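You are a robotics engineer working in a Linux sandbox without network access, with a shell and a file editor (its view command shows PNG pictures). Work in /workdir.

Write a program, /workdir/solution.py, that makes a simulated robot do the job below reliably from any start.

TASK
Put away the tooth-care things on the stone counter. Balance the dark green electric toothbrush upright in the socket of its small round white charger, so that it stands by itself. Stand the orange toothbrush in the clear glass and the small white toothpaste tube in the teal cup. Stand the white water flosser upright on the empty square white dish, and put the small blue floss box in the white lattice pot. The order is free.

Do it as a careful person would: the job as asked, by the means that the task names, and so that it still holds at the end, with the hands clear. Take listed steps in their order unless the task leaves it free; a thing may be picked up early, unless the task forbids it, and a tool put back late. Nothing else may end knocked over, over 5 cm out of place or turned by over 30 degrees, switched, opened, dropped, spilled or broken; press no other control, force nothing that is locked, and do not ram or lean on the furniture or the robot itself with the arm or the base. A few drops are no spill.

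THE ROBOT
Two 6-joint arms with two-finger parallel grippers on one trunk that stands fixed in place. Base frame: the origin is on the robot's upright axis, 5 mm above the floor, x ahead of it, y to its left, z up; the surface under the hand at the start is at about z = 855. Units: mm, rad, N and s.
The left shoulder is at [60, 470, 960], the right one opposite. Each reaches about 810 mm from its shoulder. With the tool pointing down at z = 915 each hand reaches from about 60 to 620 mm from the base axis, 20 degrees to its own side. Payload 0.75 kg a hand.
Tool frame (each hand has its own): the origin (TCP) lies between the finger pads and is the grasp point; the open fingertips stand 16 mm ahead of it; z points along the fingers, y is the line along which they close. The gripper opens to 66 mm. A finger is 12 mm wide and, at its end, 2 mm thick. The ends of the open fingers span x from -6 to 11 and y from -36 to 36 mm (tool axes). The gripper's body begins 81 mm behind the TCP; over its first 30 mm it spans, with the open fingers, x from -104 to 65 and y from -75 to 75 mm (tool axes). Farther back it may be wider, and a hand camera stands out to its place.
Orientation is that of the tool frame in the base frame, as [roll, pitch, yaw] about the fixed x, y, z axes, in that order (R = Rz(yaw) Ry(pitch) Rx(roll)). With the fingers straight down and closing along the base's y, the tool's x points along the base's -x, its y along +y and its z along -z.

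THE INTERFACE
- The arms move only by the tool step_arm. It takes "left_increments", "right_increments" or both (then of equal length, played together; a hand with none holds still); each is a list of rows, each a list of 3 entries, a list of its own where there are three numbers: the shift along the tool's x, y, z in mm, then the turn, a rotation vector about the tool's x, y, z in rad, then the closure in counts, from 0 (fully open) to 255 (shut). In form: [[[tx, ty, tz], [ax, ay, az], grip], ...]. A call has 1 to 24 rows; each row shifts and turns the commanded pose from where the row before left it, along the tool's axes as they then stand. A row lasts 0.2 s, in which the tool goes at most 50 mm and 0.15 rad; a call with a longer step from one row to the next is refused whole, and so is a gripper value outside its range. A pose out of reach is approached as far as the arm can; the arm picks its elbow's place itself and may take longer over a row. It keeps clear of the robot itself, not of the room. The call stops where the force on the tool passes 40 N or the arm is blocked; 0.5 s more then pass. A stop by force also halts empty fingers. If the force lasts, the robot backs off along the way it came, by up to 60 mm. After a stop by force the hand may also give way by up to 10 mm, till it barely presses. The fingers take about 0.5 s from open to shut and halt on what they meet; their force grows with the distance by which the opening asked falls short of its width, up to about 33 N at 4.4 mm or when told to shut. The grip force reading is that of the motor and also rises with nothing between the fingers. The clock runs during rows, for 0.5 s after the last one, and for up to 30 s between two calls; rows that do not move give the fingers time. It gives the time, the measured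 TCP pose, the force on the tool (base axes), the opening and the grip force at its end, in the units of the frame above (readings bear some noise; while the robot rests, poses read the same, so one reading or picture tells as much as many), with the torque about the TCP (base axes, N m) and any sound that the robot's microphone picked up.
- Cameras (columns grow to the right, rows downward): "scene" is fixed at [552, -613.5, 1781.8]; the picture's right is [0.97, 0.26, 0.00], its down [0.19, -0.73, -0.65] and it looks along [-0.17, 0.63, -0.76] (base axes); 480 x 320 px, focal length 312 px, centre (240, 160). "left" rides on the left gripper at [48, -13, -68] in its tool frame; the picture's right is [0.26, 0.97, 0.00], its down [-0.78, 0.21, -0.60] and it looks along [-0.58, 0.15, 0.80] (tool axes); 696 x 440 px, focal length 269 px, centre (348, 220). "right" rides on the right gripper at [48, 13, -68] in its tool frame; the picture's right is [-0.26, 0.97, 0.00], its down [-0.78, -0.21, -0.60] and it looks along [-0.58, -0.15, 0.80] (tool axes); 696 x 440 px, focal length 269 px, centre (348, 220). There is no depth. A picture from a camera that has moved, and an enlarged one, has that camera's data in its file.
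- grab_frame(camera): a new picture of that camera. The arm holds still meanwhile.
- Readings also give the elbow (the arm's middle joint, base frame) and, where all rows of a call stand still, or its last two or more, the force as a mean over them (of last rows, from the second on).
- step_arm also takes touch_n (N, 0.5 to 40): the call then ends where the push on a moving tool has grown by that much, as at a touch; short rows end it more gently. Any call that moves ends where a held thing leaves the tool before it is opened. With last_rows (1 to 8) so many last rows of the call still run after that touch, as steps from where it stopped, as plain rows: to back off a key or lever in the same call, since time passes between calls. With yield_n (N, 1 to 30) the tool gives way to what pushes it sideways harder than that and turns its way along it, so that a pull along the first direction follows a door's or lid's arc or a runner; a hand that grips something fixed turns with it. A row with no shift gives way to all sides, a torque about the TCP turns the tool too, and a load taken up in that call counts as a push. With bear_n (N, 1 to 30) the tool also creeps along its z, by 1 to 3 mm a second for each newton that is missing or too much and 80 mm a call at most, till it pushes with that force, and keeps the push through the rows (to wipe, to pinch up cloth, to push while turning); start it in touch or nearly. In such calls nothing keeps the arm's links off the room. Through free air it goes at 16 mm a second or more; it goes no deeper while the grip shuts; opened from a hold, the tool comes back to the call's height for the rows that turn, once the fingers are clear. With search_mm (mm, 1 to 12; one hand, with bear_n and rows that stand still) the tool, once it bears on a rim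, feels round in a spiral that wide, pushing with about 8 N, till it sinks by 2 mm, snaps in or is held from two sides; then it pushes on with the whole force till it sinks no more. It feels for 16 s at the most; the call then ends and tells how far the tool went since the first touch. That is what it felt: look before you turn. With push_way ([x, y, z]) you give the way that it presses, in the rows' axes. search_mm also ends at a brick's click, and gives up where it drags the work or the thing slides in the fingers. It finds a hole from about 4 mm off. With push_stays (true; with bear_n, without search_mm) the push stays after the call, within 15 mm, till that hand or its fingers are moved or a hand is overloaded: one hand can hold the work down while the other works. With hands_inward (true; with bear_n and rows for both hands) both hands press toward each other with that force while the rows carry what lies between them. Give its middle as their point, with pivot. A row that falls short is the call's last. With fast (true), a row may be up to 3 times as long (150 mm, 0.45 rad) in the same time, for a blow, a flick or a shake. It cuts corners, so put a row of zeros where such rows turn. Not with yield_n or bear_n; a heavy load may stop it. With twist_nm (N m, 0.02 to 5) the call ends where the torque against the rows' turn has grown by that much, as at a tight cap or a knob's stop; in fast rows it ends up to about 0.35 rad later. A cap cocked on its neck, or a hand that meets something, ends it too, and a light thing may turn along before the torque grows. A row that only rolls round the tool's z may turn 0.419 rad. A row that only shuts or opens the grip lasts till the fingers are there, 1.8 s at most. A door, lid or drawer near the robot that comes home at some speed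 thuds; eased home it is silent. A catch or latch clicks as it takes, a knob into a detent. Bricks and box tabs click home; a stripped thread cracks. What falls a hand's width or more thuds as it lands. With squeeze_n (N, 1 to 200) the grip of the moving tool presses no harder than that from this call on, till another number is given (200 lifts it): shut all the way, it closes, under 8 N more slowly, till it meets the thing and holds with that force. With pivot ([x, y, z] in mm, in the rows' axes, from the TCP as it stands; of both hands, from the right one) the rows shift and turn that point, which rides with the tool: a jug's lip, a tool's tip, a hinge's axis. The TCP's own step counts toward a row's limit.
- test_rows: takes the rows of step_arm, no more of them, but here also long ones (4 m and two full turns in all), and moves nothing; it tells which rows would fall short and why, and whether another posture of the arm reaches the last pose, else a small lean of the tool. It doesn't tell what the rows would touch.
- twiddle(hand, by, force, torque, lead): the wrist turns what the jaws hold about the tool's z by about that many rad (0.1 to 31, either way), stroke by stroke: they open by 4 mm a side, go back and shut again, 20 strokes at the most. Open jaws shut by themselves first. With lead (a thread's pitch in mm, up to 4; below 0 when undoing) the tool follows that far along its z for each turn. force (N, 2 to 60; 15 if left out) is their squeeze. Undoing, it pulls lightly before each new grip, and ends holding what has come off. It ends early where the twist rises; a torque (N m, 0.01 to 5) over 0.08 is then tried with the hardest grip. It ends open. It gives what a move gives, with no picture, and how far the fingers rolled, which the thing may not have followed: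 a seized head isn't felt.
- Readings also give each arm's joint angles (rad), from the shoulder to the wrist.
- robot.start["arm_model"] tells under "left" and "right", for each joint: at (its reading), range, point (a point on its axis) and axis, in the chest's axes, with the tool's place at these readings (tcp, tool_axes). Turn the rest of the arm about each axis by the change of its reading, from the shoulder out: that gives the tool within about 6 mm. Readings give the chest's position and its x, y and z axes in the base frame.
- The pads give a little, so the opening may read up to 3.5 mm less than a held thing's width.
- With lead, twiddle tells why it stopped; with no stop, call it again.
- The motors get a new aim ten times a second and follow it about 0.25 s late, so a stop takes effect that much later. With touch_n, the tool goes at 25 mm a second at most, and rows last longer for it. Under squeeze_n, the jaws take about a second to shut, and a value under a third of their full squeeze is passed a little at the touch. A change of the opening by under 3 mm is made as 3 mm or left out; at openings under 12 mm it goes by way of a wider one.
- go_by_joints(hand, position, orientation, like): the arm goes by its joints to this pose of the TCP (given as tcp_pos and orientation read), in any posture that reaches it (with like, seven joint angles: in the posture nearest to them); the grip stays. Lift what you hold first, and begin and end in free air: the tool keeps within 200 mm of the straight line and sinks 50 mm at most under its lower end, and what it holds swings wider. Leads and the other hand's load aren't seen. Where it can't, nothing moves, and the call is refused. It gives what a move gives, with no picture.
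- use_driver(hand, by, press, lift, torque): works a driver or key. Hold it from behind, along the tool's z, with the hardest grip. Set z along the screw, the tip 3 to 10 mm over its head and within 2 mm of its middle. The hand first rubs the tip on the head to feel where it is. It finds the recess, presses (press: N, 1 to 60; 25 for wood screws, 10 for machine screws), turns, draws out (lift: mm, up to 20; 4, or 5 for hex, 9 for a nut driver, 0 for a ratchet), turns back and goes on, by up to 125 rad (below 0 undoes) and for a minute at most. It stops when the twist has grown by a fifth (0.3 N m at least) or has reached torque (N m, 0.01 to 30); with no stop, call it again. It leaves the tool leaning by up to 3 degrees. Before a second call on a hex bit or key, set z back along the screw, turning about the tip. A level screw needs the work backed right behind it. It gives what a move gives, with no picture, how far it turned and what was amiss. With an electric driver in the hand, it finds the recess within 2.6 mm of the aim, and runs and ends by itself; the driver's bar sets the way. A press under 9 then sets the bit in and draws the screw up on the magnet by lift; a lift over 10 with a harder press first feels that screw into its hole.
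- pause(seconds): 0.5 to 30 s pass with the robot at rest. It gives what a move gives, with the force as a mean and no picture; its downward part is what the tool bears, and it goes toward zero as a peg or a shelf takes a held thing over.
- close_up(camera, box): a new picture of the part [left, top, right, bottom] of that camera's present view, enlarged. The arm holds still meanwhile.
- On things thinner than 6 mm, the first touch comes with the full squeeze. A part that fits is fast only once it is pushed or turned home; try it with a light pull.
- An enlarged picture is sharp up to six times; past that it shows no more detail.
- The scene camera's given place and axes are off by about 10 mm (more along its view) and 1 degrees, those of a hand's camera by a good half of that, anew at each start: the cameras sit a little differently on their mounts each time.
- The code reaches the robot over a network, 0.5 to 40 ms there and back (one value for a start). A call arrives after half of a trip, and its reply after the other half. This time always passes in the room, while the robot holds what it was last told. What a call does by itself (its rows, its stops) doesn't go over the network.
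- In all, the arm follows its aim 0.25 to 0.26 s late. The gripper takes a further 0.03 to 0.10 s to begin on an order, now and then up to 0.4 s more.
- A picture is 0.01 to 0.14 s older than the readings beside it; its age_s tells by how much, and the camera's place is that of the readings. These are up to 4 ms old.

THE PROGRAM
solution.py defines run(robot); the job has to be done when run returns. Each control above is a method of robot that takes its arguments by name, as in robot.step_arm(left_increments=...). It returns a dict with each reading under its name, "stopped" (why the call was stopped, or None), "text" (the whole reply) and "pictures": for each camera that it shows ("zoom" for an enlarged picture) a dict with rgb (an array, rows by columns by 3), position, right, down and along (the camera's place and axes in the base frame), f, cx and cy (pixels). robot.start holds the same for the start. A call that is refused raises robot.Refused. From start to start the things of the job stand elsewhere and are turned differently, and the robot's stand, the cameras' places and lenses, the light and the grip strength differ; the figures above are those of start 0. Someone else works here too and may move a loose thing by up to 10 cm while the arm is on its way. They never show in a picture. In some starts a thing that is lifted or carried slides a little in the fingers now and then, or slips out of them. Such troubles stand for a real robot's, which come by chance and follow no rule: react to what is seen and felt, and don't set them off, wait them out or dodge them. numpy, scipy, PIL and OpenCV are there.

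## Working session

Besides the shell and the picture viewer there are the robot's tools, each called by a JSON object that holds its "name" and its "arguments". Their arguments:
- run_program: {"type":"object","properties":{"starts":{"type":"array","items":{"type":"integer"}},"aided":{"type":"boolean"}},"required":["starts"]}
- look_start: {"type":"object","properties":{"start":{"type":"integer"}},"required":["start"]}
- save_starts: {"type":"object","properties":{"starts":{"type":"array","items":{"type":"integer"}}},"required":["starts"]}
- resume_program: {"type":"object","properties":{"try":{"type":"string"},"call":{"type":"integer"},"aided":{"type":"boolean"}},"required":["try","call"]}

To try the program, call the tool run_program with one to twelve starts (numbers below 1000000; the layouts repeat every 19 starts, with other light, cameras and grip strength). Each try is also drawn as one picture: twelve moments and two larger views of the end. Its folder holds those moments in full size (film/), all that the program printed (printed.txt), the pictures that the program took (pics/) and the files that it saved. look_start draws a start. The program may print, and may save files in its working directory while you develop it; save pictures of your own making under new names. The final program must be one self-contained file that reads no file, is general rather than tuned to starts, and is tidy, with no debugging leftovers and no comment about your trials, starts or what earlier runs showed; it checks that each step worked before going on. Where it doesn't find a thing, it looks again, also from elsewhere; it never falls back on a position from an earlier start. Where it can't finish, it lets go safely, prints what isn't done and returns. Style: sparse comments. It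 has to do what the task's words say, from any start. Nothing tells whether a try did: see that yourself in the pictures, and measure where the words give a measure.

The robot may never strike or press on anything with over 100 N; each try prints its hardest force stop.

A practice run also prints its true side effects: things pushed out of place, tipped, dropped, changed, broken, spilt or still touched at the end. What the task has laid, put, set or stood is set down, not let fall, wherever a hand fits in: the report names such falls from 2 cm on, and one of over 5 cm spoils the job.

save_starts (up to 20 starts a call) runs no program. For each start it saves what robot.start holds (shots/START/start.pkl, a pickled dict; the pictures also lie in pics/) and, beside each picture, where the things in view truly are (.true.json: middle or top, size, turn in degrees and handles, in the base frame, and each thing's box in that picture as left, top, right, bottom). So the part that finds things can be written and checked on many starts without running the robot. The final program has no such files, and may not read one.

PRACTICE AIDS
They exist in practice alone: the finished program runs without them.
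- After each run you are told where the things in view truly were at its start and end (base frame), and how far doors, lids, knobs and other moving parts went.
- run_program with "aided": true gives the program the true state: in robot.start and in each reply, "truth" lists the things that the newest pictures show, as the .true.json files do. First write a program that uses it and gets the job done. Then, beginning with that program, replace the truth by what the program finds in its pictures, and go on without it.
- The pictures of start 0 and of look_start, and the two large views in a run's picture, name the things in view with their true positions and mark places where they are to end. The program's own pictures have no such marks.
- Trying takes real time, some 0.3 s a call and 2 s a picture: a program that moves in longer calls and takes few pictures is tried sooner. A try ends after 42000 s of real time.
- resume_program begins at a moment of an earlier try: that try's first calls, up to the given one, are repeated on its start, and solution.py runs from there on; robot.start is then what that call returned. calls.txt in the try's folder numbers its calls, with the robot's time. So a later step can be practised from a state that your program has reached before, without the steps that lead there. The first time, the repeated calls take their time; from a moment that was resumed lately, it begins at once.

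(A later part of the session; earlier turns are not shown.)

{"name": "run_program", "arguments": {"starts": [23,24,25,26,27,28,29,30,31,32,33,34], "aided": true}}

```text
start 23: the program ran to its end; ended at 46 s after 95 calls; force stops 0; side effects: none; picture: runs/007_start23/film.png
truly, at the start (base frame, mm): electric toothbrush middle [544.0, 13.0, 973.0], turned 90.0 degrees; toothbrush charger top [664.0, 82.0, 874.0], turned -90.0 degrees; toothbrush middle [446.0, 15.0, 867.0], turned 90.0 degrees; tooth glass middle [541.0, 104.0, 912.0], turned 115.0 degrees; toothpaste tube middle [446.0, 353.0, 906.0], turned 119.0 degrees; rinsing cup middle [582.0, 277.0, 912.0], turned 114.0 degrees; water flosser middle [399.0, -223.0, 980.0], turned 31.0 degrees; tablet dish middle [544.0, -127.0, 866.0], turned 90.0 degrees; dental floss box middle [443.0, 270.0, 869.0], turned 2.0 degrees; lattice pot middle [591.0, 417.0, 903.0], turned 171.0 degrees; blue dental floss lid middle [443.0, 269.0, 879.0], turned to -0.0 degrees (shut 0.0, open 120.0); water flosser button middle [393.0, -213.0, 987.0], slid to -0.0 (shut 0.0, open 3.0); make-up brush middle [615.0, -438.0, 878.0], turned 92.0 degrees
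truly, at the end (base frame, mm): electric toothbrush middle [544.0, 13.0, 973.0], turned 90.0 degrees; toothbrush charger top [664.0, 82.0, 874.0], turned -90.0 degrees; toothbrush middle [446.0, 15.0, 867.0], turned 90.0 degrees; tooth glass middle [541.0, 104.0, 912.0], turned 115.0 degrees; toothpaste tube middle [446.0, 353.0, 906.0], turned 119.0 degrees; rinsing cup middle [582.0, 277.0, 912.0], turned 114.0 degrees; water flosser middle [399.0, -223.0, 980.0], turned 31.0 degrees; tablet dish middle [544.0, -127.0, 866.0], turned 90.0 degrees; dental floss box middle [443.0, 270.0, 869.0], turned 2.0 degrees; lattice pot middle [591.0, 417.0, 903.0], turned 171.0 degrees; blue dental floss lid middle [443.0, 269.0, 879.0], turned to -0.0 degrees (shut 0.0, open 120.0); polishing cloth middle [505.0, 582.0, 868.0], its own corners [[631.0, 530.0, 865.0], [630.0, 534.0, 871.0], [390.0, 520.0, 871.0], [391.0, 516.0, 866.0]], 52% lying open
truly, parts that move: blue dental floss lid turns from 0 (shut) to 120 (open) degrees: -0 at the start, -0 to -0 on the way, -0 at the end; water flosser button slides from 0 (shut) to 3 (open) mm: -0 at the start, -0 to -0 on the way, -0 at the end; brush head turns from -40 (shut) to 40 (open) degrees: -40 at the start, -40 to -40 on the way, -40 at the end; electric toothbrush button slides from 0 (shut) to 2 (open) mm: -0 at the start, -0 to -0 on the way, -0 at the end; pill crusher lever turns from 0 (shut) to 80 (open) degrees: 0 at the start, 0 to 0 on the way, 0 at the end
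cal 67 865.3 16
113 []

start 24: the program ran to its end; ended at 48 s after 101 calls; force stops 0; side effects: none; picture: runs/007_start24/film.png
truly, at the start (base frame, mm): electric toothbrush middle [513.0, -149.0, 975.0], turned 88.0 degrees; toothbrush charger top [635.0, -82.0, 876.0], turned -92.0 degrees; toothbrush middle [416.0, -144.0, 869.0], turned 88.0 degrees; tooth glass middle [550.0, -69.0, 914.0], turned -5.0 degrees; toothpaste tube middle [450.0, 151.0, 907.0], turned -108.0 degrees; rinsing cup middle [527.0, 60.0, 914.0], turned 106.0 degrees; water flosser middle [344.0, -329.0, 981.0], turned 25.0 degrees; tablet dish middle [502.0, -293.0, 868.0], turned -165.0 degrees; dental floss box middle [371.0, 294.0, 870.0], turned -146.0 degrees; lattice pot middle [540.0, 236.0, 904.0], turned -90.0 degrees; blue dental floss lid middle [371.0, 294.0, 884.0], turned to 10.5 degrees (shut 0.0, open 120.0); brush head middle [523.0, -149.0, 1077.0], turned to -40.0 degrees (shut -40.0, open 40.0); make-up brush middle [578.0, -601.0, 879.0], turned 90.0 degrees
truly, at the end (base frame, mm): electric toothbrush middle [513.0, -149.0, 975.0], turned 88.0 degrees; toothbrush charger top [635.0, -82.0, 876.0], turned -92.0 degrees; toothbrush middle [416.0, -144.0, 869.0], turned 88.0 degrees; tooth glass middle [550.0, -69.0, 914.0], turned -5.0 degrees; toothpaste tube middle [450.0, 151.0, 907.0], turned -108.0 degrees; rinsing cup middle [527.0, 60.0, 914.0], turned 106.0 degrees; water flosser middle [344.0, -329.0, 981.0], turned 25.0 degrees; tablet dish middle [502.0, -293.0, 868.0], turned -165.0 degrees; dental floss box middle [371.0, 294.0, 870.0], turned -146.0 degrees; lattice pot middle [540.0, 236.0, 904.0], turned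 -90.0 degrees; blue dental floss lid middle [371.0, 294.0, 884.0], turned to 10.5 degrees (shut 0.0, open 120.0); polishing cloth middle [489.0, 421.0, 869.0], its own corners [[613.0, 366.0, 867.0], [612.0, 370.0, 873.0], [372.0, 362.0, 873.0], [372.0, 357.0, 867.0]], 52% lying open; counter stop valve middle [466.0, 699.0, 964.0], turned to 90.0 degrees (shut 0.0, open 90.0); toothbrush charger middle [635.0, -82.0, 878.0], turned -92.0 degrees
truly, parts that move: blue dental floss lid turns from 0 (shut) to 120 (open) degrees: 10.5 at the start, 10.5 to 10.5 on the way, 10.5 at the end; brush head turns from -40 (shut) to 40 (open) degrees: -40 at the start, -40 to -40 on the way, -40 at the end; electric toothbrush button slides from 0 (shut) to 2 (open) mm: -0 at the start, -0 to -0 on the way, -0 at the end; water flosser button slides from 0 (shut) to 3 (open) mm: -0 at the start, -0 to -0 on the way, -0 at the end; pill crusher lever turns from 0 (shut) to 80 (open) degrees: 0 at the start, 0 to 0 on the way, 0 at the end; counter stop valve turns from 0 (shut) to 90 (open) degrees: 90 at the start, 90 to 90 on the way, 90 at the end
cal 67 862.6 16
116 []

start 25: the program ran to its end; ended at 50 s after 95 calls; force stops 0; side effects: none; picture: runs/007_start25/film.png
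truly, at the start (base frame, mm): electric toothbrush middle [505.0, 13.0, 965.0], turned 88.0 degrees; toothbrush charger top [627.0, 80.0, 866.0], turned -92.0 degrees; toothbrush middle [408.0, 18.0, 859.0], turned 88.0 degrees; tooth glass middle [529.0, 108.0, 904.0], turned 178.0 degrees; toothpaste tube middle [483.0, 295.0, 898.0], turned -30.0 degrees; rinsing cup middle [483.0, 207.0, 904.0], turned 138.0 degrees; water flosser middle [419.0, -331.0, 971.0], turned -77.0 degrees; tablet dish middle [492.0, -91.0, 858.0], turned 92.0 degrees; dental floss box middle [410.0, 382.0, 861.0], turned -19.0 degrees; lattice pot middle [508.0, 370.0, 896.0], turned -97.0 degrees; blue dental floss lid middle [410.0, 383.0, 876.0], turned to 14.9 degrees (shut 0.0, open 120.0); make-up brush middle [566.0, -439.0, 870.0], turned 90.0 degrees; wax disc middle [639.0, -467.0, 865.0], turned 88.0 degrees; wax disc middle [637.0, -514.0, 865.0], turned 88.0 degrees
truly, at the end (base frame, mm): electric toothbrush middle [505.0, 13.0, 965.0], turned 88.0 degrees; toothbrush charger top [627.0, 80.0, 866.0], turned -92.0 degrees; toothbrush middle [408.0, 18.0, 859.0], turned 88.0 degrees; tooth glass middle [529.0, 108.0, 904.0], turned 178.0 degrees; toothpaste tube middle [483.0, 295.0, 898.0], turned -30.0 degrees; rinsing cup middle [483.0, 207.0, 904.0], turned 138.0 degrees; water flosser middle [419.0, -331.0, 971.0], turned -77.0 degrees; tablet dish middle [492.0, -91.0, 858.0], turned 92.0 degrees; dental floss box middle [410.0, 382.0, 861.0], turned -19.0 degrees; lattice pot middle [508.0, 370.0, 896.0], turned -97.0 degrees; blue dental floss lid middle [410.0, 383.0, 876.0], turned to 14.9 degrees (shut 0.0, open 120.0); water flosser button middle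 [430.0, -329.0, 979.0], slid to -0.0 (shut 0.0, open 3.0); polishing cloth middle [480.0, 583.0, 860.0], its own corners [[604.0, 528.0, 857.0], [603.0, 532.0, 863.0], [363.0, 524.0, 863.0], [364.0, 519.0, 857.0]], 52% lying open; pill crusher lever middle [706.0, -112.0, 984.0], turned to 0.0 degrees (shut 0.0, open 80.0)
truly, parts that move: blue dental floss lid turns from 0 (shut) to 120 (open) degrees: 14.9 at the start, 14.9 to 14.9 on the way, 14.9 at the end; electric toothbrush button slides from 0 (shut) to 2 (open) mm: -0 at the start, -0 to -0 on the way, -0 at the end; water flosser button slides from 0 (shut) to 3 (open) mm: -0 at the start, -0 to -0 on the way, -0 at the end; brush head turns from -40 (shut) to 40 (open) degrees: -40 at the start, -40 to -40 on the way, -40 at the end; pill crusher lever turns from 0 (shut) to 80 (open) degrees: 0 at the start, 0 to 0 on the way, 0 at the end
cal 65 851.8 16
114 []

start 26: the program ran to its end; ended at 45 s after 99 calls; force stops 0; side effects: none; picture: runs/007_start26/film.png
truly, at the start (base frame, mm): electric toothbrush middle [489.0, -4.0, 966.0], turned 93.0 degrees; toothbrush charger top [605.0, 72.0, 867.0], turned -87.0 degrees; toothbrush middle [391.0, -7.0, 860.0], turned 93.0 degrees; tooth glass middle [423.0, 166.0, 905.0], turned -53.0 degrees; toothpaste tube middle [328.0, 127.0, 899.0], turned 82.0 degrees; rinsing cup middle [532.0, 206.0, 905.0], turned 114.0 degrees; water flosser middle [452.0, -297.0, 973.0], turned -60.0 degrees; tablet dish middle [474.0, -88.0, 859.0], turned -178.0 degrees; dental floss box middle [398.0, 430.0, 861.0], turned 142.0 degrees; lattice pot middle [441.0, 319.0, 896.0], turned 82.0 degrees; brush head middle [499.0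, -3.0, 1068.0], turned to -40.0 degrees (shut -40.0, open 40.0); blue dental floss lid middle [398.0, 431.0, 870.0], turned to -0.0 degrees (shut 0.0, open 120.0); pill crusher lever middle [698.0, -113.0, 985.0], turned to 0.0 degrees (shut 0.0, open 80.0)
truly, at the end (base frame, mm): electric toothbrush middle [489.0, -4.0, 966.0], turned 93.0 degrees; toothbrush charger top [605.0, 72.0, 867.0], turned -87.0 degrees; toothbrush middle [391.0, -7.0, 860.0], turned 93.0 degrees; tooth glass middle [423.0, 166.0, 905.0], turned -53.0 degrees; toothpaste tube middle [328.0, 127.0, 899.0], turned 82.0 degrees; rinsing cup middle [532.0, 206.0, 905.0], turned 114.0 degrees; water flosser middle [452.0, -297.0, 973.0], turned -60.0 degrees; tablet dish middle [474.0, -88.0, 859.0], turned -178.0 degrees; dental floss box middle [398.0, 430.0, 861.0], turned 142.0 degrees; lattice pot middle [441.0, 319.0, 896.0], turned 82.0 degrees; brush head middle [499.0, -3.0, 1068.0], turned to -40.0 degrees (shut -40.0, open 40.0); blue dental floss lid middle [398.0, 431.0, 870.0], turned to -0.0 degrees (shut 0.0, open 120.0); water flosser button middle [462.0, -292.0, 980.0], slid to -0.0 (shut 0.0, open 3.0); polishing cloth middle [419.0, 563.0, 861.0], its own corners [[547.0, 517.0, 858.0], [546.0, 521.0, 864.0], [307.0, 494.0, 864.0], [308.0, 490.0, 859.0]], 52% lying open; pill crusher lever middle [698.0, -113.0, 985.0], turned to 0.0 degrees (shut 0.0, open 80.0); counter stop valve middle [375.0, 838.0, 955.0], turned to 90.0 degrees (shut 0.0, open 90.0)
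truly, parts that move: brush head turns from -40 (shut) to 40 (open) degrees: -40 at the start, -40 to -40 on the way, -40 at the end; blue dental floss lid turns from 0 (shut) to 120 (open) degrees: -0 at the start, -0 to -0 on the way, -0 at the end; pill crusher lever turns from 0 (shut) to 80 (open) degrees: 0 at the start, 0 to 0 on the way, 0 at the end; electric toothbrush button slides from 0 (shut) to 2 (open) mm: -0 at the start, -0 to -0 on the way, -0 at the end; water flosser button slides from 0 (shut) to 3 (open) mm: -0 at the start, -0 to -0 on the way, -0 at the end; counter stop valve turns from 0 (shut) to 90 (open) degrees: 90 at the start, 90 to 90 on the way, 90 at the end
cal 69 856.2 16
110 []

start 27: the program ran to its end; ended at 45 s after 98 calls; force stops 0; side effects: none; picture: runs/007_start27/film.png
truly, at the start (base frame, mm): electric toothbrush middle [547.0, -5.0, 971.0], turned 89.0 degrees; toothbrush charger top [668.0, 63.0, 872.0], turned -91.0 degrees; toothbrush middle [450.0, -1.0, 865.0], turned 89.0 degrees; tooth glass middle [572.0, 66.0, 910.0], turned 103.0 degrees; toothpaste tube middle [387.0, 100.0, 903.0], turned -36.0 degrees; rinsing cup middle [554.0, 181.0, 910.0], turned -25.0 degrees; water flosser middle [566.0, -279.0, 977.0], turned 10.0 degrees; tablet dish middle [545.0, -145.0, 864.0], turned 89.0 degrees; dental floss box middle [399.0, 359.0, 866.0], turned 172.0 degrees; lattice pot middle [554.0, 387.0, 902.0], turned -159.0 degrees; brush head middle [557.0, -5.0, 1073.0], turned to -40.0 degrees (shut -40.0, open 40.0); blue dental floss lid middle [399.0, 359.0, 875.0], turned to -0.0 degrees (shut 0.0, open 120.0)
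truly, at the end (base frame, mm): electric toothbrush middle [547.0, -5.0, 971.0], turned 89.0 degrees; toothbrush charger top [668.0, 63.0, 872.0], turned -91.0 degrees; toothbrush middle [450.0, -1.0, 865.0], turned 89.0 degrees; tooth glass middle [572.0, 66.0, 910.0], turned 103.0 degrees; toothpaste tube middle [387.0, 100.0, 903.0], turned -36.0 degrees; rinsing cup middle [554.0, 181.0, 910.0], turned -25.0 degrees; water flosser middle [566.0, -279.0, 977.0], turned 10.0 degrees; tablet dish middle [545.0, -145.0, 864.0], turned 89.0 degrees; dental floss box middle [399.0, 359.0, 866.0], turned 172.0 degrees; lattice pot middle [554.0, 387.0, 902.0], turned -159.0 degrees; brush head middle [557.0, -5.0, 1073.0], turned to -40.0 degrees (shut -40.0, open 40.0); blue dental floss lid middle [399.0, 359.0, 875.0], turned to -0.0 degrees (shut 0.0, open 120.0); polishing cloth middle [516.0, 565.0, 866.0], its own corners [[641.0, 511.0, 863.0], [640.0, 515.0, 869.0], [400.0, 504.0, 869.0], [400.0, 500.0, 863.0]], 52% lying open
truly, parts that move: brush head turns from -40 (shut) to 40 (open) degrees: -40 at the start, -40 to -40 on the way, -40 at the end; blue dental floss lid turns from 0 (shut) to 120 (open) degrees: -0 at the start, -0 to -0 on the way, -0 at the end; electric toothbrush button slides from 0 (shut) to 2 (open) mm: -0 at the start, -0 to -0 on the way, -0 at the end; water flosser button slides from 0 (shut) to 3 (open) mm: -0 at the start, -0 to -0 on the way, -0 at the end; pill crusher lever turns from 0 (shut) to 80 (open) degrees: 0 at the start, 0 to 0 on the way, 0 at the end
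cal 61 858.3 16
105 []

start 28: the program ran to its end; ended at 44 s after 97 calls; force stops 0; side effects: none; picture: runs/007_start28/film.png
truly, at the start (base frame, mm): electric toothbrush middle [471.0, -121.0, 963.0], turned 84.0 degrees; toothbrush charger top [598.0, -63.0, 864.0], turned -96.0 degrees; toothbrush middle [375.0, -109.0, 857.0], turned 84.0 degrees; tooth glass middle [470.0, -39.0, 902.0], turned 102.0 degrees; toothpaste tube middle [414.0, 68.0, 895.0], turned 18.0 degrees; rinsing cup middle [523.0, 103.0, 902.0], turned 10.0 degrees; water flosser middle [440.0, -409.0, 969.0], turned -17.0 degrees; tablet dish middle [455.0, -216.0, 856.0], turned 89.0 degrees; dental floss box middle [386.0, 159.0, 858.0], turned 154.0 degrees; lattice pot middle [535.0, 306.0, 892.0], turned 66.0 degrees; brush head middle [481.0, -122.0, 1065.0], turned to -40.0 degrees (shut -40.0, open 40.0); water flosser button middle [444.0, -399.0, 977.0], slid to -0.0 (shut 0.0, open 3.0); blue dental floss lid middle [386.0, 159.0, 867.0], turned to -0.0 degrees (shut 0.0, open 120.0); pill crusher lever middle [662.0, -261.0, 982.0], turned to 0.0 degrees (shut 0.0, open 80.0); toothbrush charger middle [598.0, -63.0, 866.0], turned -96.0 degrees; pill crusher middle [614.0, -256.0, 878.0], turned -96.0 degrees
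truly, at the end (base frame, mm): electric toothbrush middle [471.0, -121.0, 963.0], turned 84.0 degrees; toothbrush charger top [598.0, -63.0, 864.0], turned -96.0 degrees; toothbrush middle [375.0, -109.0, 857.0], turned 84.0 degrees; tooth glass middle [470.0, -39.0, 902.0], turned 102.0 degrees; toothpaste tube middle [414.0, 68.0, 895.0], turned 18.0 degrees; rinsing cup middle [523.0, 103.0, 902.0], turned 10.0 degrees; water flosser middle [440.0, -409.0, 969.0], turned -17.0 degrees; tablet dish middle [455.0, -216.0, 856.0], turned 89.0 degrees; dental floss box middle [386.0, 159.0, 858.0], turned 154.0 degrees; lattice pot middle [535.0, 306.0, 892.0], turned 66.0 degrees; brush head middle [481.0, -122.0, 1065.0], turned to -40.0 degrees (shut -40.0, open 40.0); polishing cloth middle [488.0, 449.0, 857.0], its own corners [[608.0, 385.0, 855.0], [607.0, 389.0, 861.0], [367.0, 399.0, 861.0], [368.0, 394.0, 855.0]], 52% lying open; counter stop valve middle [486.0, 728.0, 952.0], turned to 90.0 degrees (shut 0.0, open 90.0); water flosser button middle [444.0, -399.0, 977.0], slid to -0.0 (shut 0.0, open 3.0); blue dental floss lid middle [386.0, 159.0, 867.0], turned to -0.0 degrees (shut 0.0, open 120.0); toothbrush charger middle [598.0, -63.0, 866.0], turned -96.0 degrees
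truly, parts that move: brush head turns from -40 (shut) to 40 (open) degrees: -40 at the start, -40 to -40 on the way, -40 at the end; water flosser button slides from 0 (shut) to 3 (open) mm: -0 at the start, -0 to -0 on the way, -0 at the end; blue dental floss lid turns from 0 (shut) to 120 (open) degrees: -0 at the start, -0 to -0 on the way, -0 at the end; pill crusher lever turns from 0 (shut) to 80 (open) degrees: 0 at the start, 0 to 0 on the way, 0 at the end; electric toothbrush button slides from 0 (shut) to 2 (open) mm: -0 at the start, -0 to -0 on the way, -0 at the end; ultrasonic cleaner lid turns from 0 (shut) to 100 (open) degrees: -0 at the start, -0 to -0 on the way, -0 at the end; counter stop valve turns from 0 (shut) to 90 (open) degrees: 90 at the start, 90 to 90 on the way, 90 at the end
cal 63 853.8 16
109 []

start 29: the program ran to its end; ended at 46 s after 96 calls; force stops 0; side effects: none; picture: runs/007_start29/film.png
truly, at the start (base frame, mm): electric toothbrush middle [542.0, -215.0, 980.0], turned 86.0 degrees; toothbrush charger top [667.0, -152.0, 881.0], turned -91.0 degrees; toothbrush middle [445.0, -207.0, 874.0], turned 86.0 degrees; tooth glass middle [544.0, -137.0, 919.0], turned 0.0 degrees; toothpaste tube middle [374.0, 45.0, 913.0], turned -61.0 degrees; rinsing cup middle [507.0, -15.0, 919.0], turned -179.0 degrees; water flosser middle [496.0, -479.0, 987.0], turned 123.0 degrees; tablet dish middle [534.0, -355.0, 873.0], turned 86.0 degrees; dental floss box middle [424.0, 117.0, 876.0], turned -26.0 degrees; lattice pot middle [554.0, 180.0, 911.0], turned 3.0 degrees; brush head middle [553.0, -216.0, 1082.0], turned to -40.0 degrees (shut -40.0, open 40.0); counter stop valve middle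 [524.0, 634.0, 969.0], turned to 90.0 degrees (shut 0.0, open 90.0); polishing cloth middle [537.0, 355.0, 875.0], its own corners [[660.0, 296.0, 872.0], [658.0, 300.0, 878.0], [418.0, 300.0, 878.0], [419.0, 296.0, 873.0]], 52% lying open
truly, at the end (base frame, mm): electric toothbrush middle [542.0, -215.0, 980.0], turned 86.0 degrees; toothbrush charger top [667.0, -152.0, 881.0], turned -91.0 degrees; toothbrush middle [445.0, -207.0, 874.0], turned 86.0 degrees; tooth glass middle [544.0, -137.0, 919.0], turned 0.0 degrees; toothpaste tube middle [374.0, 45.0, 913.0], turned -61.0 degrees; rinsing cup middle [507.0, -15.0, 919.0], turned -179.0 degrees; water flosser middle [496.0, -479.0, 987.0], turned 123.0 degrees; tablet dish middle [534.0, -355.0, 873.0], turned 86.0 degrees; dental floss box middle [424.0, 117.0, 876.0], turned -26.0 degrees; lattice pot middle [554.0, 180.0, 911.0], turned 3.0 degrees; counter stop valve middle [524.0, 634.0, 969.0], turned to 90.0 degrees (shut 0.0, open 90.0); blue dental floss lid middle [424.0, 117.0, 891.0], turned to 11.9 degrees (shut 0.0, open 120.0); polishing cloth middle [537.0, 355.0, 875.0], its own corners [[660.0, 296.0, 872.0], [658.0, 300.0, 878.0], [418.0, 300.0, 878.0], [419.0, 296.0, 873.0]], 52% lying open
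truly, parts that move: brush head turns from -40 (shut) to 40 (open) degrees: -40 at the start, -40 to -40 on the way, -40 at the end; counter stop valve turns from 0 (shut) to 90 (open) degrees: 90 at the start, 90 to 90 on the way, 90 at the end; electric toothbrush button slides from 0 (shut) to 2 (open) mm: -0 at the start, -0 to -0 on the way, -0 at the end; water flosser button slides from 0 (shut) to 3 (open) mm: -0 at the start, -0 to -0 on the way, -0 at the end; blue dental floss lid turns from 0 (shut) to 120 (open) degrees: 11.9 at the start, 11.9 to 11.9 on the way, 11.9 at the end; pill crusher lever turns from 0 (shut) to 80 (open) degrees: 0 at the start, 0 to 0 on the way, 0 at the end
cal 74 870.8 16
117 []

start 30: the program ran to its end; ended at 48 s after 96 calls; force stops 0; side effects: none; picture: runs/007_start30/film.png
truly, at the start (base frame, mm): electric toothbrush middle [568.0, 38.0, 970.0], turned 86.0 degrees; toothbrush charger top [693.0, 99.0, 871.0], turned -94.0 degrees; toothbrush middle [471.0, 48.0, 864.0], turned 86.0 degrees; tooth glass middle [479.0, 203.0, 909.0], turned -97.0 degrees; toothpaste tube middle [420.0, 315.0, 902.0], turned -143.0 degrees; rinsing cup middle [620.0, 351.0, 909.0], turned 168.0 degrees; water flosser middle [500.0, -307.0, 976.0], turned -25.0 degrees; tablet dish middle [549.0, -116.0, 863.0], turned -14.0 degrees; dental floss box middle [523.0, 332.0, 866.0], turned 148.0 degrees; lattice pot middle [627.0, 461.0, 900.0], turned -92.0 degrees; blue dental floss lid middle [524.0, 333.0, 875.0], turned to -0.0 degrees (shut 0.0, open 120.0); make-up brush middle [606.0, -417.0, 874.0], turned 88.0 degrees
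truly, at the end (base frame, mm): electric toothbrush middle [568.0, 38.0, 970.0], turned 86.0 degrees; toothbrush charger top [693.0, 99.0, 871.0], turned -94.0 degrees; toothbrush middle [471.0, 48.0, 864.0], turned 86.0 degrees; tooth glass middle [479.0, 203.0, 909.0], turned -97.0 degrees; toothpaste tube middle [420.0, 315.0, 902.0], turned -143.0 degrees; rinsing cup middle [620.0, 351.0, 909.0], turned 168.0 degrees; water flosser middle [500.0, -307.0, 976.0], turned -25.0 degrees; tablet dish middle [549.0, -116.0, 863.0], turned -14.0 degrees; dental floss box middle [523.0, 332.0, 866.0], turned 148.0 degrees; lattice pot middle [627.0, 461.0, 900.0], turned -92.0 degrees; water flosser button middle [505.0, -297.0, 984.0], slid to -0.0 (shut 0.0, open 3.0); blue dental floss lid middle [524.0, 333.0, 875.0], turned to -0.0 degrees (shut 0.0, open 120.0); polishing cloth middle [572.0, 609.0, 865.0], its own corners [[693.0, 547.0, 862.0], [692.0, 551.0, 868.0], [452.0, 555.0, 868.0], [452.0, 551.0, 862.0]], 52% lying open
truly, parts that move: blue dental floss lid turns from 0 (shut) to 120 (open) degrees: -0 at the start, -0 to -0 on the way, -0 at the end; brush head turns from -40 (shut) to 40 (open) degrees: -40 at the start, -40 to -40 on the way, -40 at the end; electric toothbrush button slides from 0 (shut) to 2 (open) mm: -0 at the start, -0 to -0 on the way, -0 at the end; water flosser button slides from 0 (shut) to 3 (open) mm: -0 at the start, -0 to -0 on the way, -0 at the end; pill crusher lever turns from 0 (shut) to 80 (open) degrees: 0 at the start, 0 to 0 on the way, 0 at the end
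cal 72 858.0 16
116 []

start 31: the program ran to its end; ended at 49 s after 92 calls; force stops 0; side effects: none; picture: runs/007_start31/film.png
truly, at the start (base frame, mm): electric toothbrush middle [571.0, -187.0, 978.0], turned 93.0 degrees; toothbrush charger top [686.0, -110.0, 879.0], turned -86.0 degrees; toothbrush middle [473.0, -191.0, 872.0], turned 93.0 degrees; tooth glass middle [547.0, -111.0, 918.0], turned 180.0 degrees; toothpaste tube middle [479.0, -43.0, 911.0], turned -81.0 degrees; rinsing cup middle [561.0, 27.0, 918.0], turned 86.0 degrees; water flosser middle [547.0, -532.0, 985.0], turned -118.0 degrees; tablet dish middle [575.0, -302.0, 871.0], turned 83.0 degrees; dental floss box middle [476.0, 238.0, 874.0], turned -104.0 degrees; lattice pot middle [577.0, 228.0, 908.0], turned 56.0 degrees; brush head middle [581.0, -187.0, 1080.0], turned to -40.0 degrees (shut -40.0, open 40.0); blue dental floss lid middle [475.0, 238.0, 884.0], turned to -0.0 degrees (shut 0.0, open 120.0)
truly, at the end (base frame, mm): electric toothbrush middle [571.0, -187.0, 978.0], turned 93.0 degrees; toothbrush charger top [686.0, -110.0, 879.0], turned -86.0 degrees; toothbrush middle [473.0, -191.0, 872.0], turned 93.0 degrees; tooth glass middle [547.0, -111.0, 918.0], turned 180.0 degrees; toothpaste tube middle [479.0, -43.0, 911.0], turned -81.0 degrees; rinsing cup middle [561.0, 27.0, 918.0], turned 86.0 degrees; water flosser middle [547.0, -532.0, 985.0], turned -118.0 degrees; tablet dish middle [575.0, -302.0, 871.0], turned 83.0 degrees; dental floss box middle [476.0, 238.0, 874.0], turned -104.0 degrees; lattice pot middle [577.0, 228.0, 908.0], turned 56.0 degrees; counter stop valve middle [450.0, 653.0, 967.0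], turned to 90.0 degrees (shut 0.0, open 90.0); polishing cloth middle [496.0, 378.0, 873.0], its own corners [[625.0, 334.0, 871.0], [623.0, 338.0, 876.0], [385.0, 309.0, 876.0], [386.0, 305.0, 871.0]], 52% lying open; blue dental floss lid middle [475.0, 238.0, 884.0], turned to -0.0 degrees (shut 0.0, open 120.0)
truly, parts that move: brush head turns from -40 (shut) to 40 (open) degrees: -40 at the start, -40 to -40 on the way, -40 at the end; blue dental floss lid turns from 0 (shut) to 120 (open) degrees: -0 at the start, -0 to -0 on the way, -0 at the end; electric toothbrush button slides from 0 (shut) to 2 (open) mm: -0 at the start, -0 to -0 on the way, -0 at the end; water flosser button slides from 0 (shut) to 3 (open) mm: -0 at the start, -0 to -0 on the way, -0 at the end; pill crusher lever turns from 0 (shut) to 80 (open) degrees: 0 at the start, 0 to 0 on the way, 0 at the end; counter stop valve turns from 0 (shut) to 90 (open) degrees: 90 at the start, 90 to 90 on the way, 90 at the end
cal 56 869.5 16
103 []

start 32: the program ran to its end; ended at 48 s after 96 calls; force stops 0; side effects: none; picture: runs/007_start32/film.png
truly, at the start (base frame, mm): electric toothbrush middle [487.0, -109.0, 971.0], turned 93.0 degrees; toothbrush charger top [603.0, -33.0, 872.0], turned -87.0 degrees; toothbrush middle [389.0, -111.0, 865.0], turned 93.0 degrees; tooth glass middle [456.0, -29.0, 910.0], turned 60.0 degrees; toothpaste tube middle [376.0, 113.0, 904.0], turned -36.0 degrees; rinsing cup middle [518.0, 83.0, 910.0], turned 93.0 degrees; water flosser middle [397.0, -429.0, 977.0], turned -104.0 degrees; tablet dish middle [497.0, -261.0, 864.0], turned 2.0 degrees; dental floss box middle [412.0, 312.0, 866.0], turned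 40.0 degrees; lattice pot middle [503.0, 187.0, 901.0], turned 78.0 degrees; brush head middle [497.0, -108.0, 1073.0], turned to -40.0 degrees (shut -40.0, open 40.0); blue dental floss lid middle [412.0, 312.0, 875.0], turned to -0.0 degrees (shut 0.0, open 120.0); make-up brush middle [580.0, -556.0, 874.0], turned 95.0 degrees
truly, at the end (base frame, mm): electric toothbrush middle [487.0, -109.0, 971.0], turned 93.0 degrees; toothbrush charger top [603.0, -33.0, 872.0], turned -87.0 degrees; toothbrush middle [389.0, -111.0, 865.0], turned 93.0 degrees; tooth glass middle [456.0, -29.0, 910.0], turned 60.0 degrees; toothpaste tube middle [376.0, 113.0, 904.0], turned -36.0 degrees; rinsing cup middle [518.0, 83.0, 910.0], turned 93.0 degrees; water flosser middle [397.0, -429.0, 977.0], turned -104.0 degrees; tablet dish middle [497.0, -261.0, 864.0], turned 2.0 degrees; dental floss box middle [412.0, 312.0, 866.0], turned 40.0 degrees; lattice pot middle [503.0, 187.0, 901.0], turned 78.0 degrees; polishing cloth middle [420.0, 458.0, 866.0], its own corners [[548.0, 412.0, 863.0], [547.0, 416.0, 869.0], [308.0, 390.0, 869.0], [309.0, 386.0, 863.0]], 52% lying open; blue dental floss lid middle [412.0, 312.0, 875.0], turned to -0.0 degrees (shut 0.0, open 120.0); counter stop valve middle [378.0, 734.0, 960.0], turned to 90.0 degrees (shut 0.0, open 90.0); toothbrush charger middle [603.0, -33.0, 874.0], turned -87.0 degrees; pill crusher lever middle [696.0, -219.0, 990.0], turned to 0.0 degrees (shut 0.0, open 80.0)
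truly, parts that move: brush head turns from -40 (shut) to 40 (open) degrees: -40 at the start, -40 to -40 on the way, -40 at the end; blue dental floss lid turns from 0 (shut) to 120 (open) degrees: -0 at the start, -0 to -0 on the way, -0 at the end; electric toothbrush button slides from 0 (shut) to 2 (open) mm: -0 at the start, -0 to -0 on the way, -0 at the end; water flosser button slides from 0 (shut) to 3 (open) mm: -0 at the start, -0 to -0 on the way, -0 at the end; pill crusher lever turns from 0 (shut) to 80 (open) degrees: 0 at the start, 0 to 0 on the way, 0 at the end; counter stop valve turns from 0 (shut) to 90 (open) degrees: 90 at the start, 90 to 90 on the way, 90 at the end
cal 60 860.3 16
105 []

start 33: the program ran to its end; ended at 45 s after 87 calls; force stops 0; side effects: none; picture: runs/007_start33/film.png
truly, at the start (base frame, mm): electric toothbrush middle [577.0, 272.0, 974.0], turned 91.0 degrees; toothbrush charger top [696.0, 343.0, 875.0], turned -89.0 degrees; toothbrush middle [479.0, 272.0, 868.0], turned 91.0 degrees; tooth glass middle [600.0, 348.0, 913.0], turned 173.0 degrees; toothpaste tube middle [473.0, 556.0, 906.0], turned 63.0 degrees; rinsing cup middle [626.0, 478.0, 913.0], turned 178.0 degrees; water flosser middle [406.0, 55.0, 980.0], turned -5.0 degrees; tablet dish middle [572.0, 152.0, 867.0], turned -78.0 degrees; dental floss box middle [448.0, 457.0, 869.0], turned 115.0 degrees; lattice pot middle [577.0, 603.0, 906.0], turned -128.0 degrees; blue dental floss lid middle [447.0, 456.0, 885.0], turned to 16.5 degrees (shut 0.0, open 120.0)
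truly, at the end (base frame, mm): electric toothbrush middle [577.0, 272.0, 974.0], turned 91.0 degrees; toothbrush charger top [696.0, 343.0, 875.0], turned -89.0 degrees; toothbrush middle [479.0, 272.0, 868.0], turned 91.0 degrees; tooth glass middle [600.0, 348.0, 913.0], turned 173.0 degrees; toothpaste tube middle [473.0, 556.0, 906.0], turned 63.0 degrees; rinsing cup middle [626.0, 478.0, 913.0], turned 178.0 degrees; water flosser middle [406.0, 55.0, 980.0], turned -5.0 degrees; tablet dish middle [572.0, 152.0, 867.0], turned -78.0 degrees; dental floss box middle [448.0, 457.0, 869.0], turned 115.0 degrees; lattice pot middle [577.0, 603.0, 906.0], turned -128.0 degrees; water flosser button middle [407.0, 66.0, 988.0], slid to -0.0 (shut 0.0, open 3.0); blue dental floss lid middle [447.0, 456.0, 885.0], turned to 16.5 degrees (shut 0.0, open 120.0); make-up brush middle [655.0, -178.0, 877.0], turned 93.0 degrees
truly, parts that move: blue dental floss lid turns from 0 (shut) to 120 (open) degrees: 16.5 at the start, 16.5 to 16.5 on the way, 16.5 at the end; brush head turns from -40 (shut) to 40 (open) degrees: -40 at the start, -40 to -40 on the way, -40 at the end; electric toothbrush button slides from 0 (shut) to 2 (open) mm: -0 at the start, -0 to -0 on the way, -0 at the end; water flosser button slides from 0 (shut) to 3 (open) mm: -0 at the start, -0 to -0 on the way, -0 at the end; pill crusher lever turns from 0 (shut) to 80 (open) degrees: 0 at the start, 0 to 0 on the way, 0 at the end; make-up mirror glass turns from 0 (shut) to 50 (open) degrees: -0 at the start, -0 to -0 on the way, -0 at the end
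cal 72 864.9 15
110 []

start 34: the program ran to its end; ended at 43 s after 95 calls; force stops 0; side effects: none; picture: runs/007_start34/film.png
truly, at the start (base frame, mm): electric toothbrush middle [523.0, 10.0, 971.0], turned 95.0 degrees; toothbrush charger top [636.0, 91.0, 872.0], turned -85.0 degrees; toothbrush middle [426.0, 3.0, 865.0], turned 95.0 degrees; tooth glass middle [496.0, 105.0, 910.0], turned -86.0 degrees; toothpaste tube middle [333.0, 168.0, 903.0], turned -156.0 degrees; rinsing cup middle [515.0, 208.0, 910.0], turned 121.0 degrees; water flosser middle [386.0, -180.0, 977.0], turned 3.0 degrees; tablet dish middle [528.0, -134.0, 864.0], turned -175.0 degrees; dental floss box middle [354.0, 440.0, 866.0], turned -153.0 degrees; lattice pot middle [511.0, 395.0, 903.0], turned -54.0 degrees; blue dental floss lid middle [355.0, 438.0, 885.0], turned to 22.4 degrees (shut 0.0, open 120.0); polishing cloth middle [432.0, 573.0, 865.0], its own corners [[562.0, 533.0, 863.0], [560.0, 537.0, 869.0], [322.0, 501.0, 869.0], [324.0, 497.0, 863.0]], 52% lying open; make-up brush middle [636.0, -432.0, 875.0], turned 97.0 degrees
truly, at the end (base frame, mm): electric toothbrush middle [523.0, 10.0, 971.0], turned 95.0 degrees; toothbrush charger top [636.0, 91.0, 872.0], turned -85.0 degrees; toothbrush middle [426.0, 3.0, 865.0], turned 95.0 degrees; tooth glass middle [496.0, 105.0, 910.0], turned -86.0 degrees; toothpaste tube middle [333.0, 168.0, 903.0], turned -156.0 degrees; rinsing cup middle [515.0, 208.0, 910.0], turned 121.0 degrees; water flosser middle [386.0, -180.0, 977.0], turned 3.0 degrees; tablet dish middle [528.0, -134.0, 864.0], turned -175.0 degrees; dental floss box middle [354.0, 440.0, 866.0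], turned -153.0 degrees; lattice pot middle [511.0, 395.0, 903.0], turned -54.0 degrees; water flosser button middle [385.0, -169.0, 985.0], slid to -0.0 (shut 0.0, open 3.0); blue dental floss lid middle [355.0, 438.0, 885.0], turned to 22.4 degrees (shut 0.0, open 120.0); polishing cloth middle [432.0, 573.0, 865.0], its own corners [[562.0, 533.0, 863.0], [560.0, 537.0, 869.0], [322.0, 501.0, 869.0], [324.0, 497.0, 863.0]], 52% lying open; pill crusher lever middle [736.0, -91.0, 990.0], turned to 0.0 degrees (shut 0.0, open 80.0)
truly, parts that move: blue dental floss lid turns from 0 (shut) to 120 (open) degrees: 22.4 at the start, 22.4 to 22.4 on the way, 22.4 at the end; brush head turns from -40 (shut) to 40 (open) degrees: -40 at the start, -40 to -40 on the way, -40 at the end; electric toothbrush button slides from 0 (shut) to 2 (open) mm: -0 at the start, -0 to -0 on the way, -0 at the end; water flosser button slides from 0 (shut) to 3 (open) mm: -0 at the start, -0 to -0 on the way, -0 at the end; pill crusher lever turns from 0 (shut) to 80 (open) degrees: 0 at the start, 0 to 0 on the way, 0 at the end; counter stop valve turns from 0 (shut) to 90 (open) degrees: 90 at the start, 90 to 90 on the way, 90 at the end
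cal 51 858.0 15
97 []
```

{"name": "run_program", "arguments": {"starts": [35,36,37], "aided": true}}

```text
start 35: the program ran to its end; ended at 44 s after 98 calls; force stops 0; side effects: none; picture: runs/008_start35/film.png
truly, at the start (base frame, mm): electric toothbrush middle [523.0, 82.0, 977.0], turned 89.0 degrees; toothbrush charger top [644.0, 150.0, 878.0], turned -90.0 degrees; toothbrush middle [426.0, 85.0, 871.0], turned 89.0 degrees; tooth glass middle [536.0, 161.0, 916.0], turned -144.0 degrees; toothpaste tube middle [361.0, 247.0, 910.0], turned 124.0 degrees; rinsing cup middle [518.0, 260.0, 916.0], turned 175.0 degrees; water flosser middle [394.0, -197.0, 984.0], turned 28.0 degrees; tablet dish middle [520.0, -15.0, 870.0], turned -2.0 degrees; dental floss box middle [345.0, 356.0, 873.0], turned -1.0 degrees; lattice pot middle [542.0, 455.0, 908.0], turned -31.0 degrees; blue dental floss lid middle [345.0, 355.0, 883.0], turned to -0.0 degrees (shut 0.0, open 120.0); water flosser button middle [389.0, -187.0, 991.0], slid to -0.0 (shut 0.0, open 3.0); brush head middle [533.0, 82.0, 1079.0], turned to -40.0 degrees (shut -40.0, open 40.0); polishing cloth middle [490.0, 651.0, 872.0], its own corners [[615.0, 598.0, 869.0], [614.0, 602.0, 875.0], [374.0, 590.0, 875.0], [374.0, 586.0, 870.0]], 52% lying open; make-up brush middle [595.0, -370.0, 881.0], turned 91.0 degrees
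truly, at the end (base frame, mm): electric toothbrush middle [523.0, 82.0, 977.0], turned 89.0 degrees; toothbrush charger top [644.0, 150.0, 878.0], turned -90.0 degrees; toothbrush middle [426.0, 85.0, 871.0], turned 89.0 degrees; tooth glass middle [536.0, 161.0, 916.0], turned -144.0 degrees; toothpaste tube middle [361.0, 247.0, 910.0], turned 124.0 degrees; rinsing cup middle [518.0, 260.0, 916.0], turned 175.0 degrees; water flosser middle [394.0, -197.0, 984.0], turned 28.0 degrees; tablet dish middle [520.0, -15.0, 870.0], turned -2.0 degrees; dental floss box middle [345.0, 356.0, 873.0], turned -1.0 degrees; lattice pot middle [542.0, 455.0, 908.0], turned -31.0 degrees; water flosser button middle [389.0, -187.0, 991.0], slid to -0.0 (shut 0.0, open 3.0); brush head middle [533.0, 82.0, 1079.0], turned to -40.0 degrees (shut -40.0, open 40.0); blue dental floss lid middle [345.0, 355.0, 883.0], turned to -0.0 degrees (shut 0.0, open 120.0); polishing cloth middle [490.0, 651.0, 872.0], its own corners [[615.0, 598.0, 869.0], [614.0, 602.0, 875.0], [374.0, 590.0, 875.0], [374.0, 586.0, 870.0]], 52% lying open; pill crusher lever middle [725.0, -41.0, 996.0], turned to 0.0 degrees (shut 0.0, open 80.0)
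truly, parts that move: blue dental floss lid turns from 0 (shut) to 120 (open) degrees: -0 at the start, -0 to -0 on the way, -0 at the end; water flosser button slides from 0 (shut) to 3 (open) mm: -0 at the start, -0 to -0 on the way, -0 at the end; brush head turns from -40 (shut) to 40 (open) degrees: -40 at the start, -40 to -40 on the way, -40 at the end; electric toothbrush button slides from 0 (shut) to 2 (open) mm: -0 at the start, -0 to -0 on the way, -0 at the end; pill crusher lever turns from 0 (shut) to 80 (open) degrees: 0 at the start, 0 to 0 on the way, 0 at the end
cal 56 867.1 15
106 []

start 36: the program ran to its end; ended at 45 s after 98 calls; force stops 0; side effects: none; picture: runs/008_start36/film.png
truly, at the start (base frame, mm): electric toothbrush middle [515.0, 1.0, 961.0], turned 89.0 degrees; toothbrush charger top [636.0, 70.0, 862.0], turned -91.0 degrees; toothbrush middle [418.0, 4.0, 855.0], turned 89.0 degrees; tooth glass middle [537.0, 74.0, 900.0], turned 87.0 degrees; toothpaste tube middle [402.0, 210.0, 893.0], turned 51.0 degrees; rinsing cup middle [519.0, 168.0, 900.0], turned 4.0 degrees; water flosser middle [504.0, -318.0, 967.0], turned -149.0 degrees; tablet dish middle [514.0, -139.0, 854.0], turned 89.0 degrees; dental floss box middle [402.0, 420.0, 857.0], turned 155.0 degrees; lattice pot middle [536.0, 337.0, 890.0], turned -163.0 degrees; brush head middle [525.0, 1.0, 1063.0], turned to -40.0 degrees (shut -40.0, open 40.0); blue dental floss lid middle [402.0, 418.0, 874.0], turned to 21.3 degrees (shut 0.0, open 120.0); make-up brush middle [588.0, -450.0, 865.0], turned 91.0 degrees
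truly, at the end (base frame, mm): electric toothbrush middle [515.0, 1.0, 961.0], turned 89.0 degrees; toothbrush charger top [636.0, 70.0, 862.0], turned -91.0 degrees; toothbrush middle [418.0, 4.0, 855.0], turned 89.0 degrees; tooth glass middle [537.0, 74.0, 900.0], turned 87.0 degrees; toothpaste tube middle [402.0, 210.0, 893.0], turned 51.0 degrees; rinsing cup middle [519.0, 168.0, 900.0], turned 4.0 degrees; water flosser middle [504.0, -318.0, 967.0], turned -149.0 degrees; tablet dish middle [514.0, -139.0, 854.0], turned 89.0 degrees; dental floss box middle [402.0, 420.0, 857.0], turned 155.0 degrees; lattice pot middle [536.0, 337.0, 890.0], turned -163.0 degrees; brush head middle [525.0, 1.0, 1063.0], turned to -40.0 degrees (shut -40.0, open 40.0); blue dental floss lid middle [402.0, 418.0, 874.0], turned to 21.3 degrees (shut 0.0, open 120.0); water flosser button middle [510.0, -327.0, 975.0], slid to -0.0 (shut 0.0, open 3.0); polishing cloth middle [481.0, 571.0, 856.0], its own corners [[606.0, 518.0, 853.0], [605.0, 522.0, 859.0], [365.0, 510.0, 859.0], [365.0, 505.0, 853.0]], 52% lying open; pill crusher lever middle [718.0, -120.0, 980.0], turned to 0.0 degrees (shut 0.0, open 80.0)
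truly, parts that move: brush head turns from -40 (shut) to 40 (open) degrees: -40 at the start, -40 to -40 on the way, -40 at the end; blue dental floss lid turns from 0 (shut) to 120 (open) degrees: 21.3 at the start, 21.3 to 21.3 on the way, 21.3 at the end; electric toothbrush button slides from 0 (shut) to 2 (open) mm: -0 at the start, -0 to -0 on the way, -0 at the end; water flosser button slides from 0 (shut) to 3 (open) mm: -0 at the start, -0 to -0 on the way, -0 at the end; pill crusher lever turns from 0 (shut) to 80 (open) degrees: 0 at the start, 0 to 0 on the way, 0 at the end
cal 60 849.9 16
111 []

start 37: the program ran to its end; ended at 47 s after 94 calls; force stops 0; side effects: none; picture: runs/008_start37/film.png
truly, at the start (base frame, mm): electric toothbrush middle [550.0, -9.0, 972.0], turned 90.0 degrees; toothbrush charger top [670.0, 60.0, 873.0], turned -89.0 degrees; toothbrush middle [452.0, -7.0, 866.0], turned 90.0 degrees; tooth glass middle [558.0, 82.0, 912.0], turned -124.0 degrees; toothpaste tube middle [451.0, 309.0, 905.0], turned 46.0 degrees; rinsing cup middle [465.0, 189.0, 912.0], turned 166.0 degrees; water flosser middle [498.0, -314.0, 979.0], turned -52.0 degrees; tablet dish middle [549.0, -149.0, 865.0], turned 90.0 degrees; dental floss box middle [461.0, 383.0, 868.0], turned -128.0 degrees; lattice pot middle [587.0, 411.0, 904.0], turned -60.0 degrees; brush head middle [560.0, -9.0, 1074.0], turned to -40.0 degrees (shut -40.0, open 40.0); blue dental floss lid middle [463.0, 382.0, 887.0], turned to 22.5 degrees (shut 0.0, open 120.0)
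truly, at the end (base frame, mm): electric toothbrush middle [550.0, -9.0, 972.0], turned 90.0 degrees; toothbrush charger top [670.0, 60.0, 873.0], turned -89.0 degrees; toothbrush middle [452.0, -7.0, 866.0], turned 90.0 degrees; tooth glass middle [558.0, 82.0, 912.0], turned -124.0 degrees; toothpaste tube middle [451.0, 309.0, 905.0], turned 46.0 degrees; rinsing cup middle [465.0, 189.0, 912.0], turned 166.0 degrees; water flosser middle [498.0, -314.0, 979.0], turned -52.0 degrees; tablet dish middle [549.0, -149.0, 865.0], turned 90.0 degrees; dental floss box middle [461.0, 383.0, 868.0], turned -128.0 degrees; lattice pot middle [587.0, 411.0, 904.0], turned -60.0 degrees; blue dental floss lid middle [463.0, 382.0, 887.0], turned to 22.5 degrees (shut 0.0, open 120.0); water flosser button middle [507.0, -307.0, 986.0], slid to -0.0 (shut 0.0, open 3.0); polishing cloth middle [513.0, 560.0, 867.0], its own corners [[638.0, 507.0, 865.0], [637.0, 511.0, 870.0], [397.0, 498.0, 870.0], [398.0, 494.0, 865.0]], 52% lying open
truly, parts that move: brush head turns from -40 (shut) to 40 (open) degrees: -40 at the start, -40 to -40 on the way, -40 at the end; blue dental floss lid turns from 0 (shut) to 120 (open) degrees: 22.5 at the start, 22.5 to 22.5 on the way, 22.5 at the end; electric toothbrush button slides from 0 (shut) to 2 (open) mm: -0 at the start, -0 to -0 on the way, -0 at the end; water flosser button slides from 0 (shut) to 3 (open) mm: -0 at the start, -0 to -0 on the way, -0 at the end; pill crusher lever turns from 0 (shut) to 80 (open) degrees: 0 at the start, 0 to 0 on the way, 0 at the end
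cal 65 863.5 16
119 []
```

```bash
ls /workdir/runs; du -sh /workdir/runs
```

```text
002_start7
003_start0
004_start12
005_start12
006_start19
006_start20
006_start21
006_start22
007_start23
007_start24
007_start25
007_start26
007_start27
007_start28
007_start29
007_start30
007_start31
007_start32
007_start33
007_start34
008_start35
008_start36
008_start37
2.2G	/workdir/runs
```

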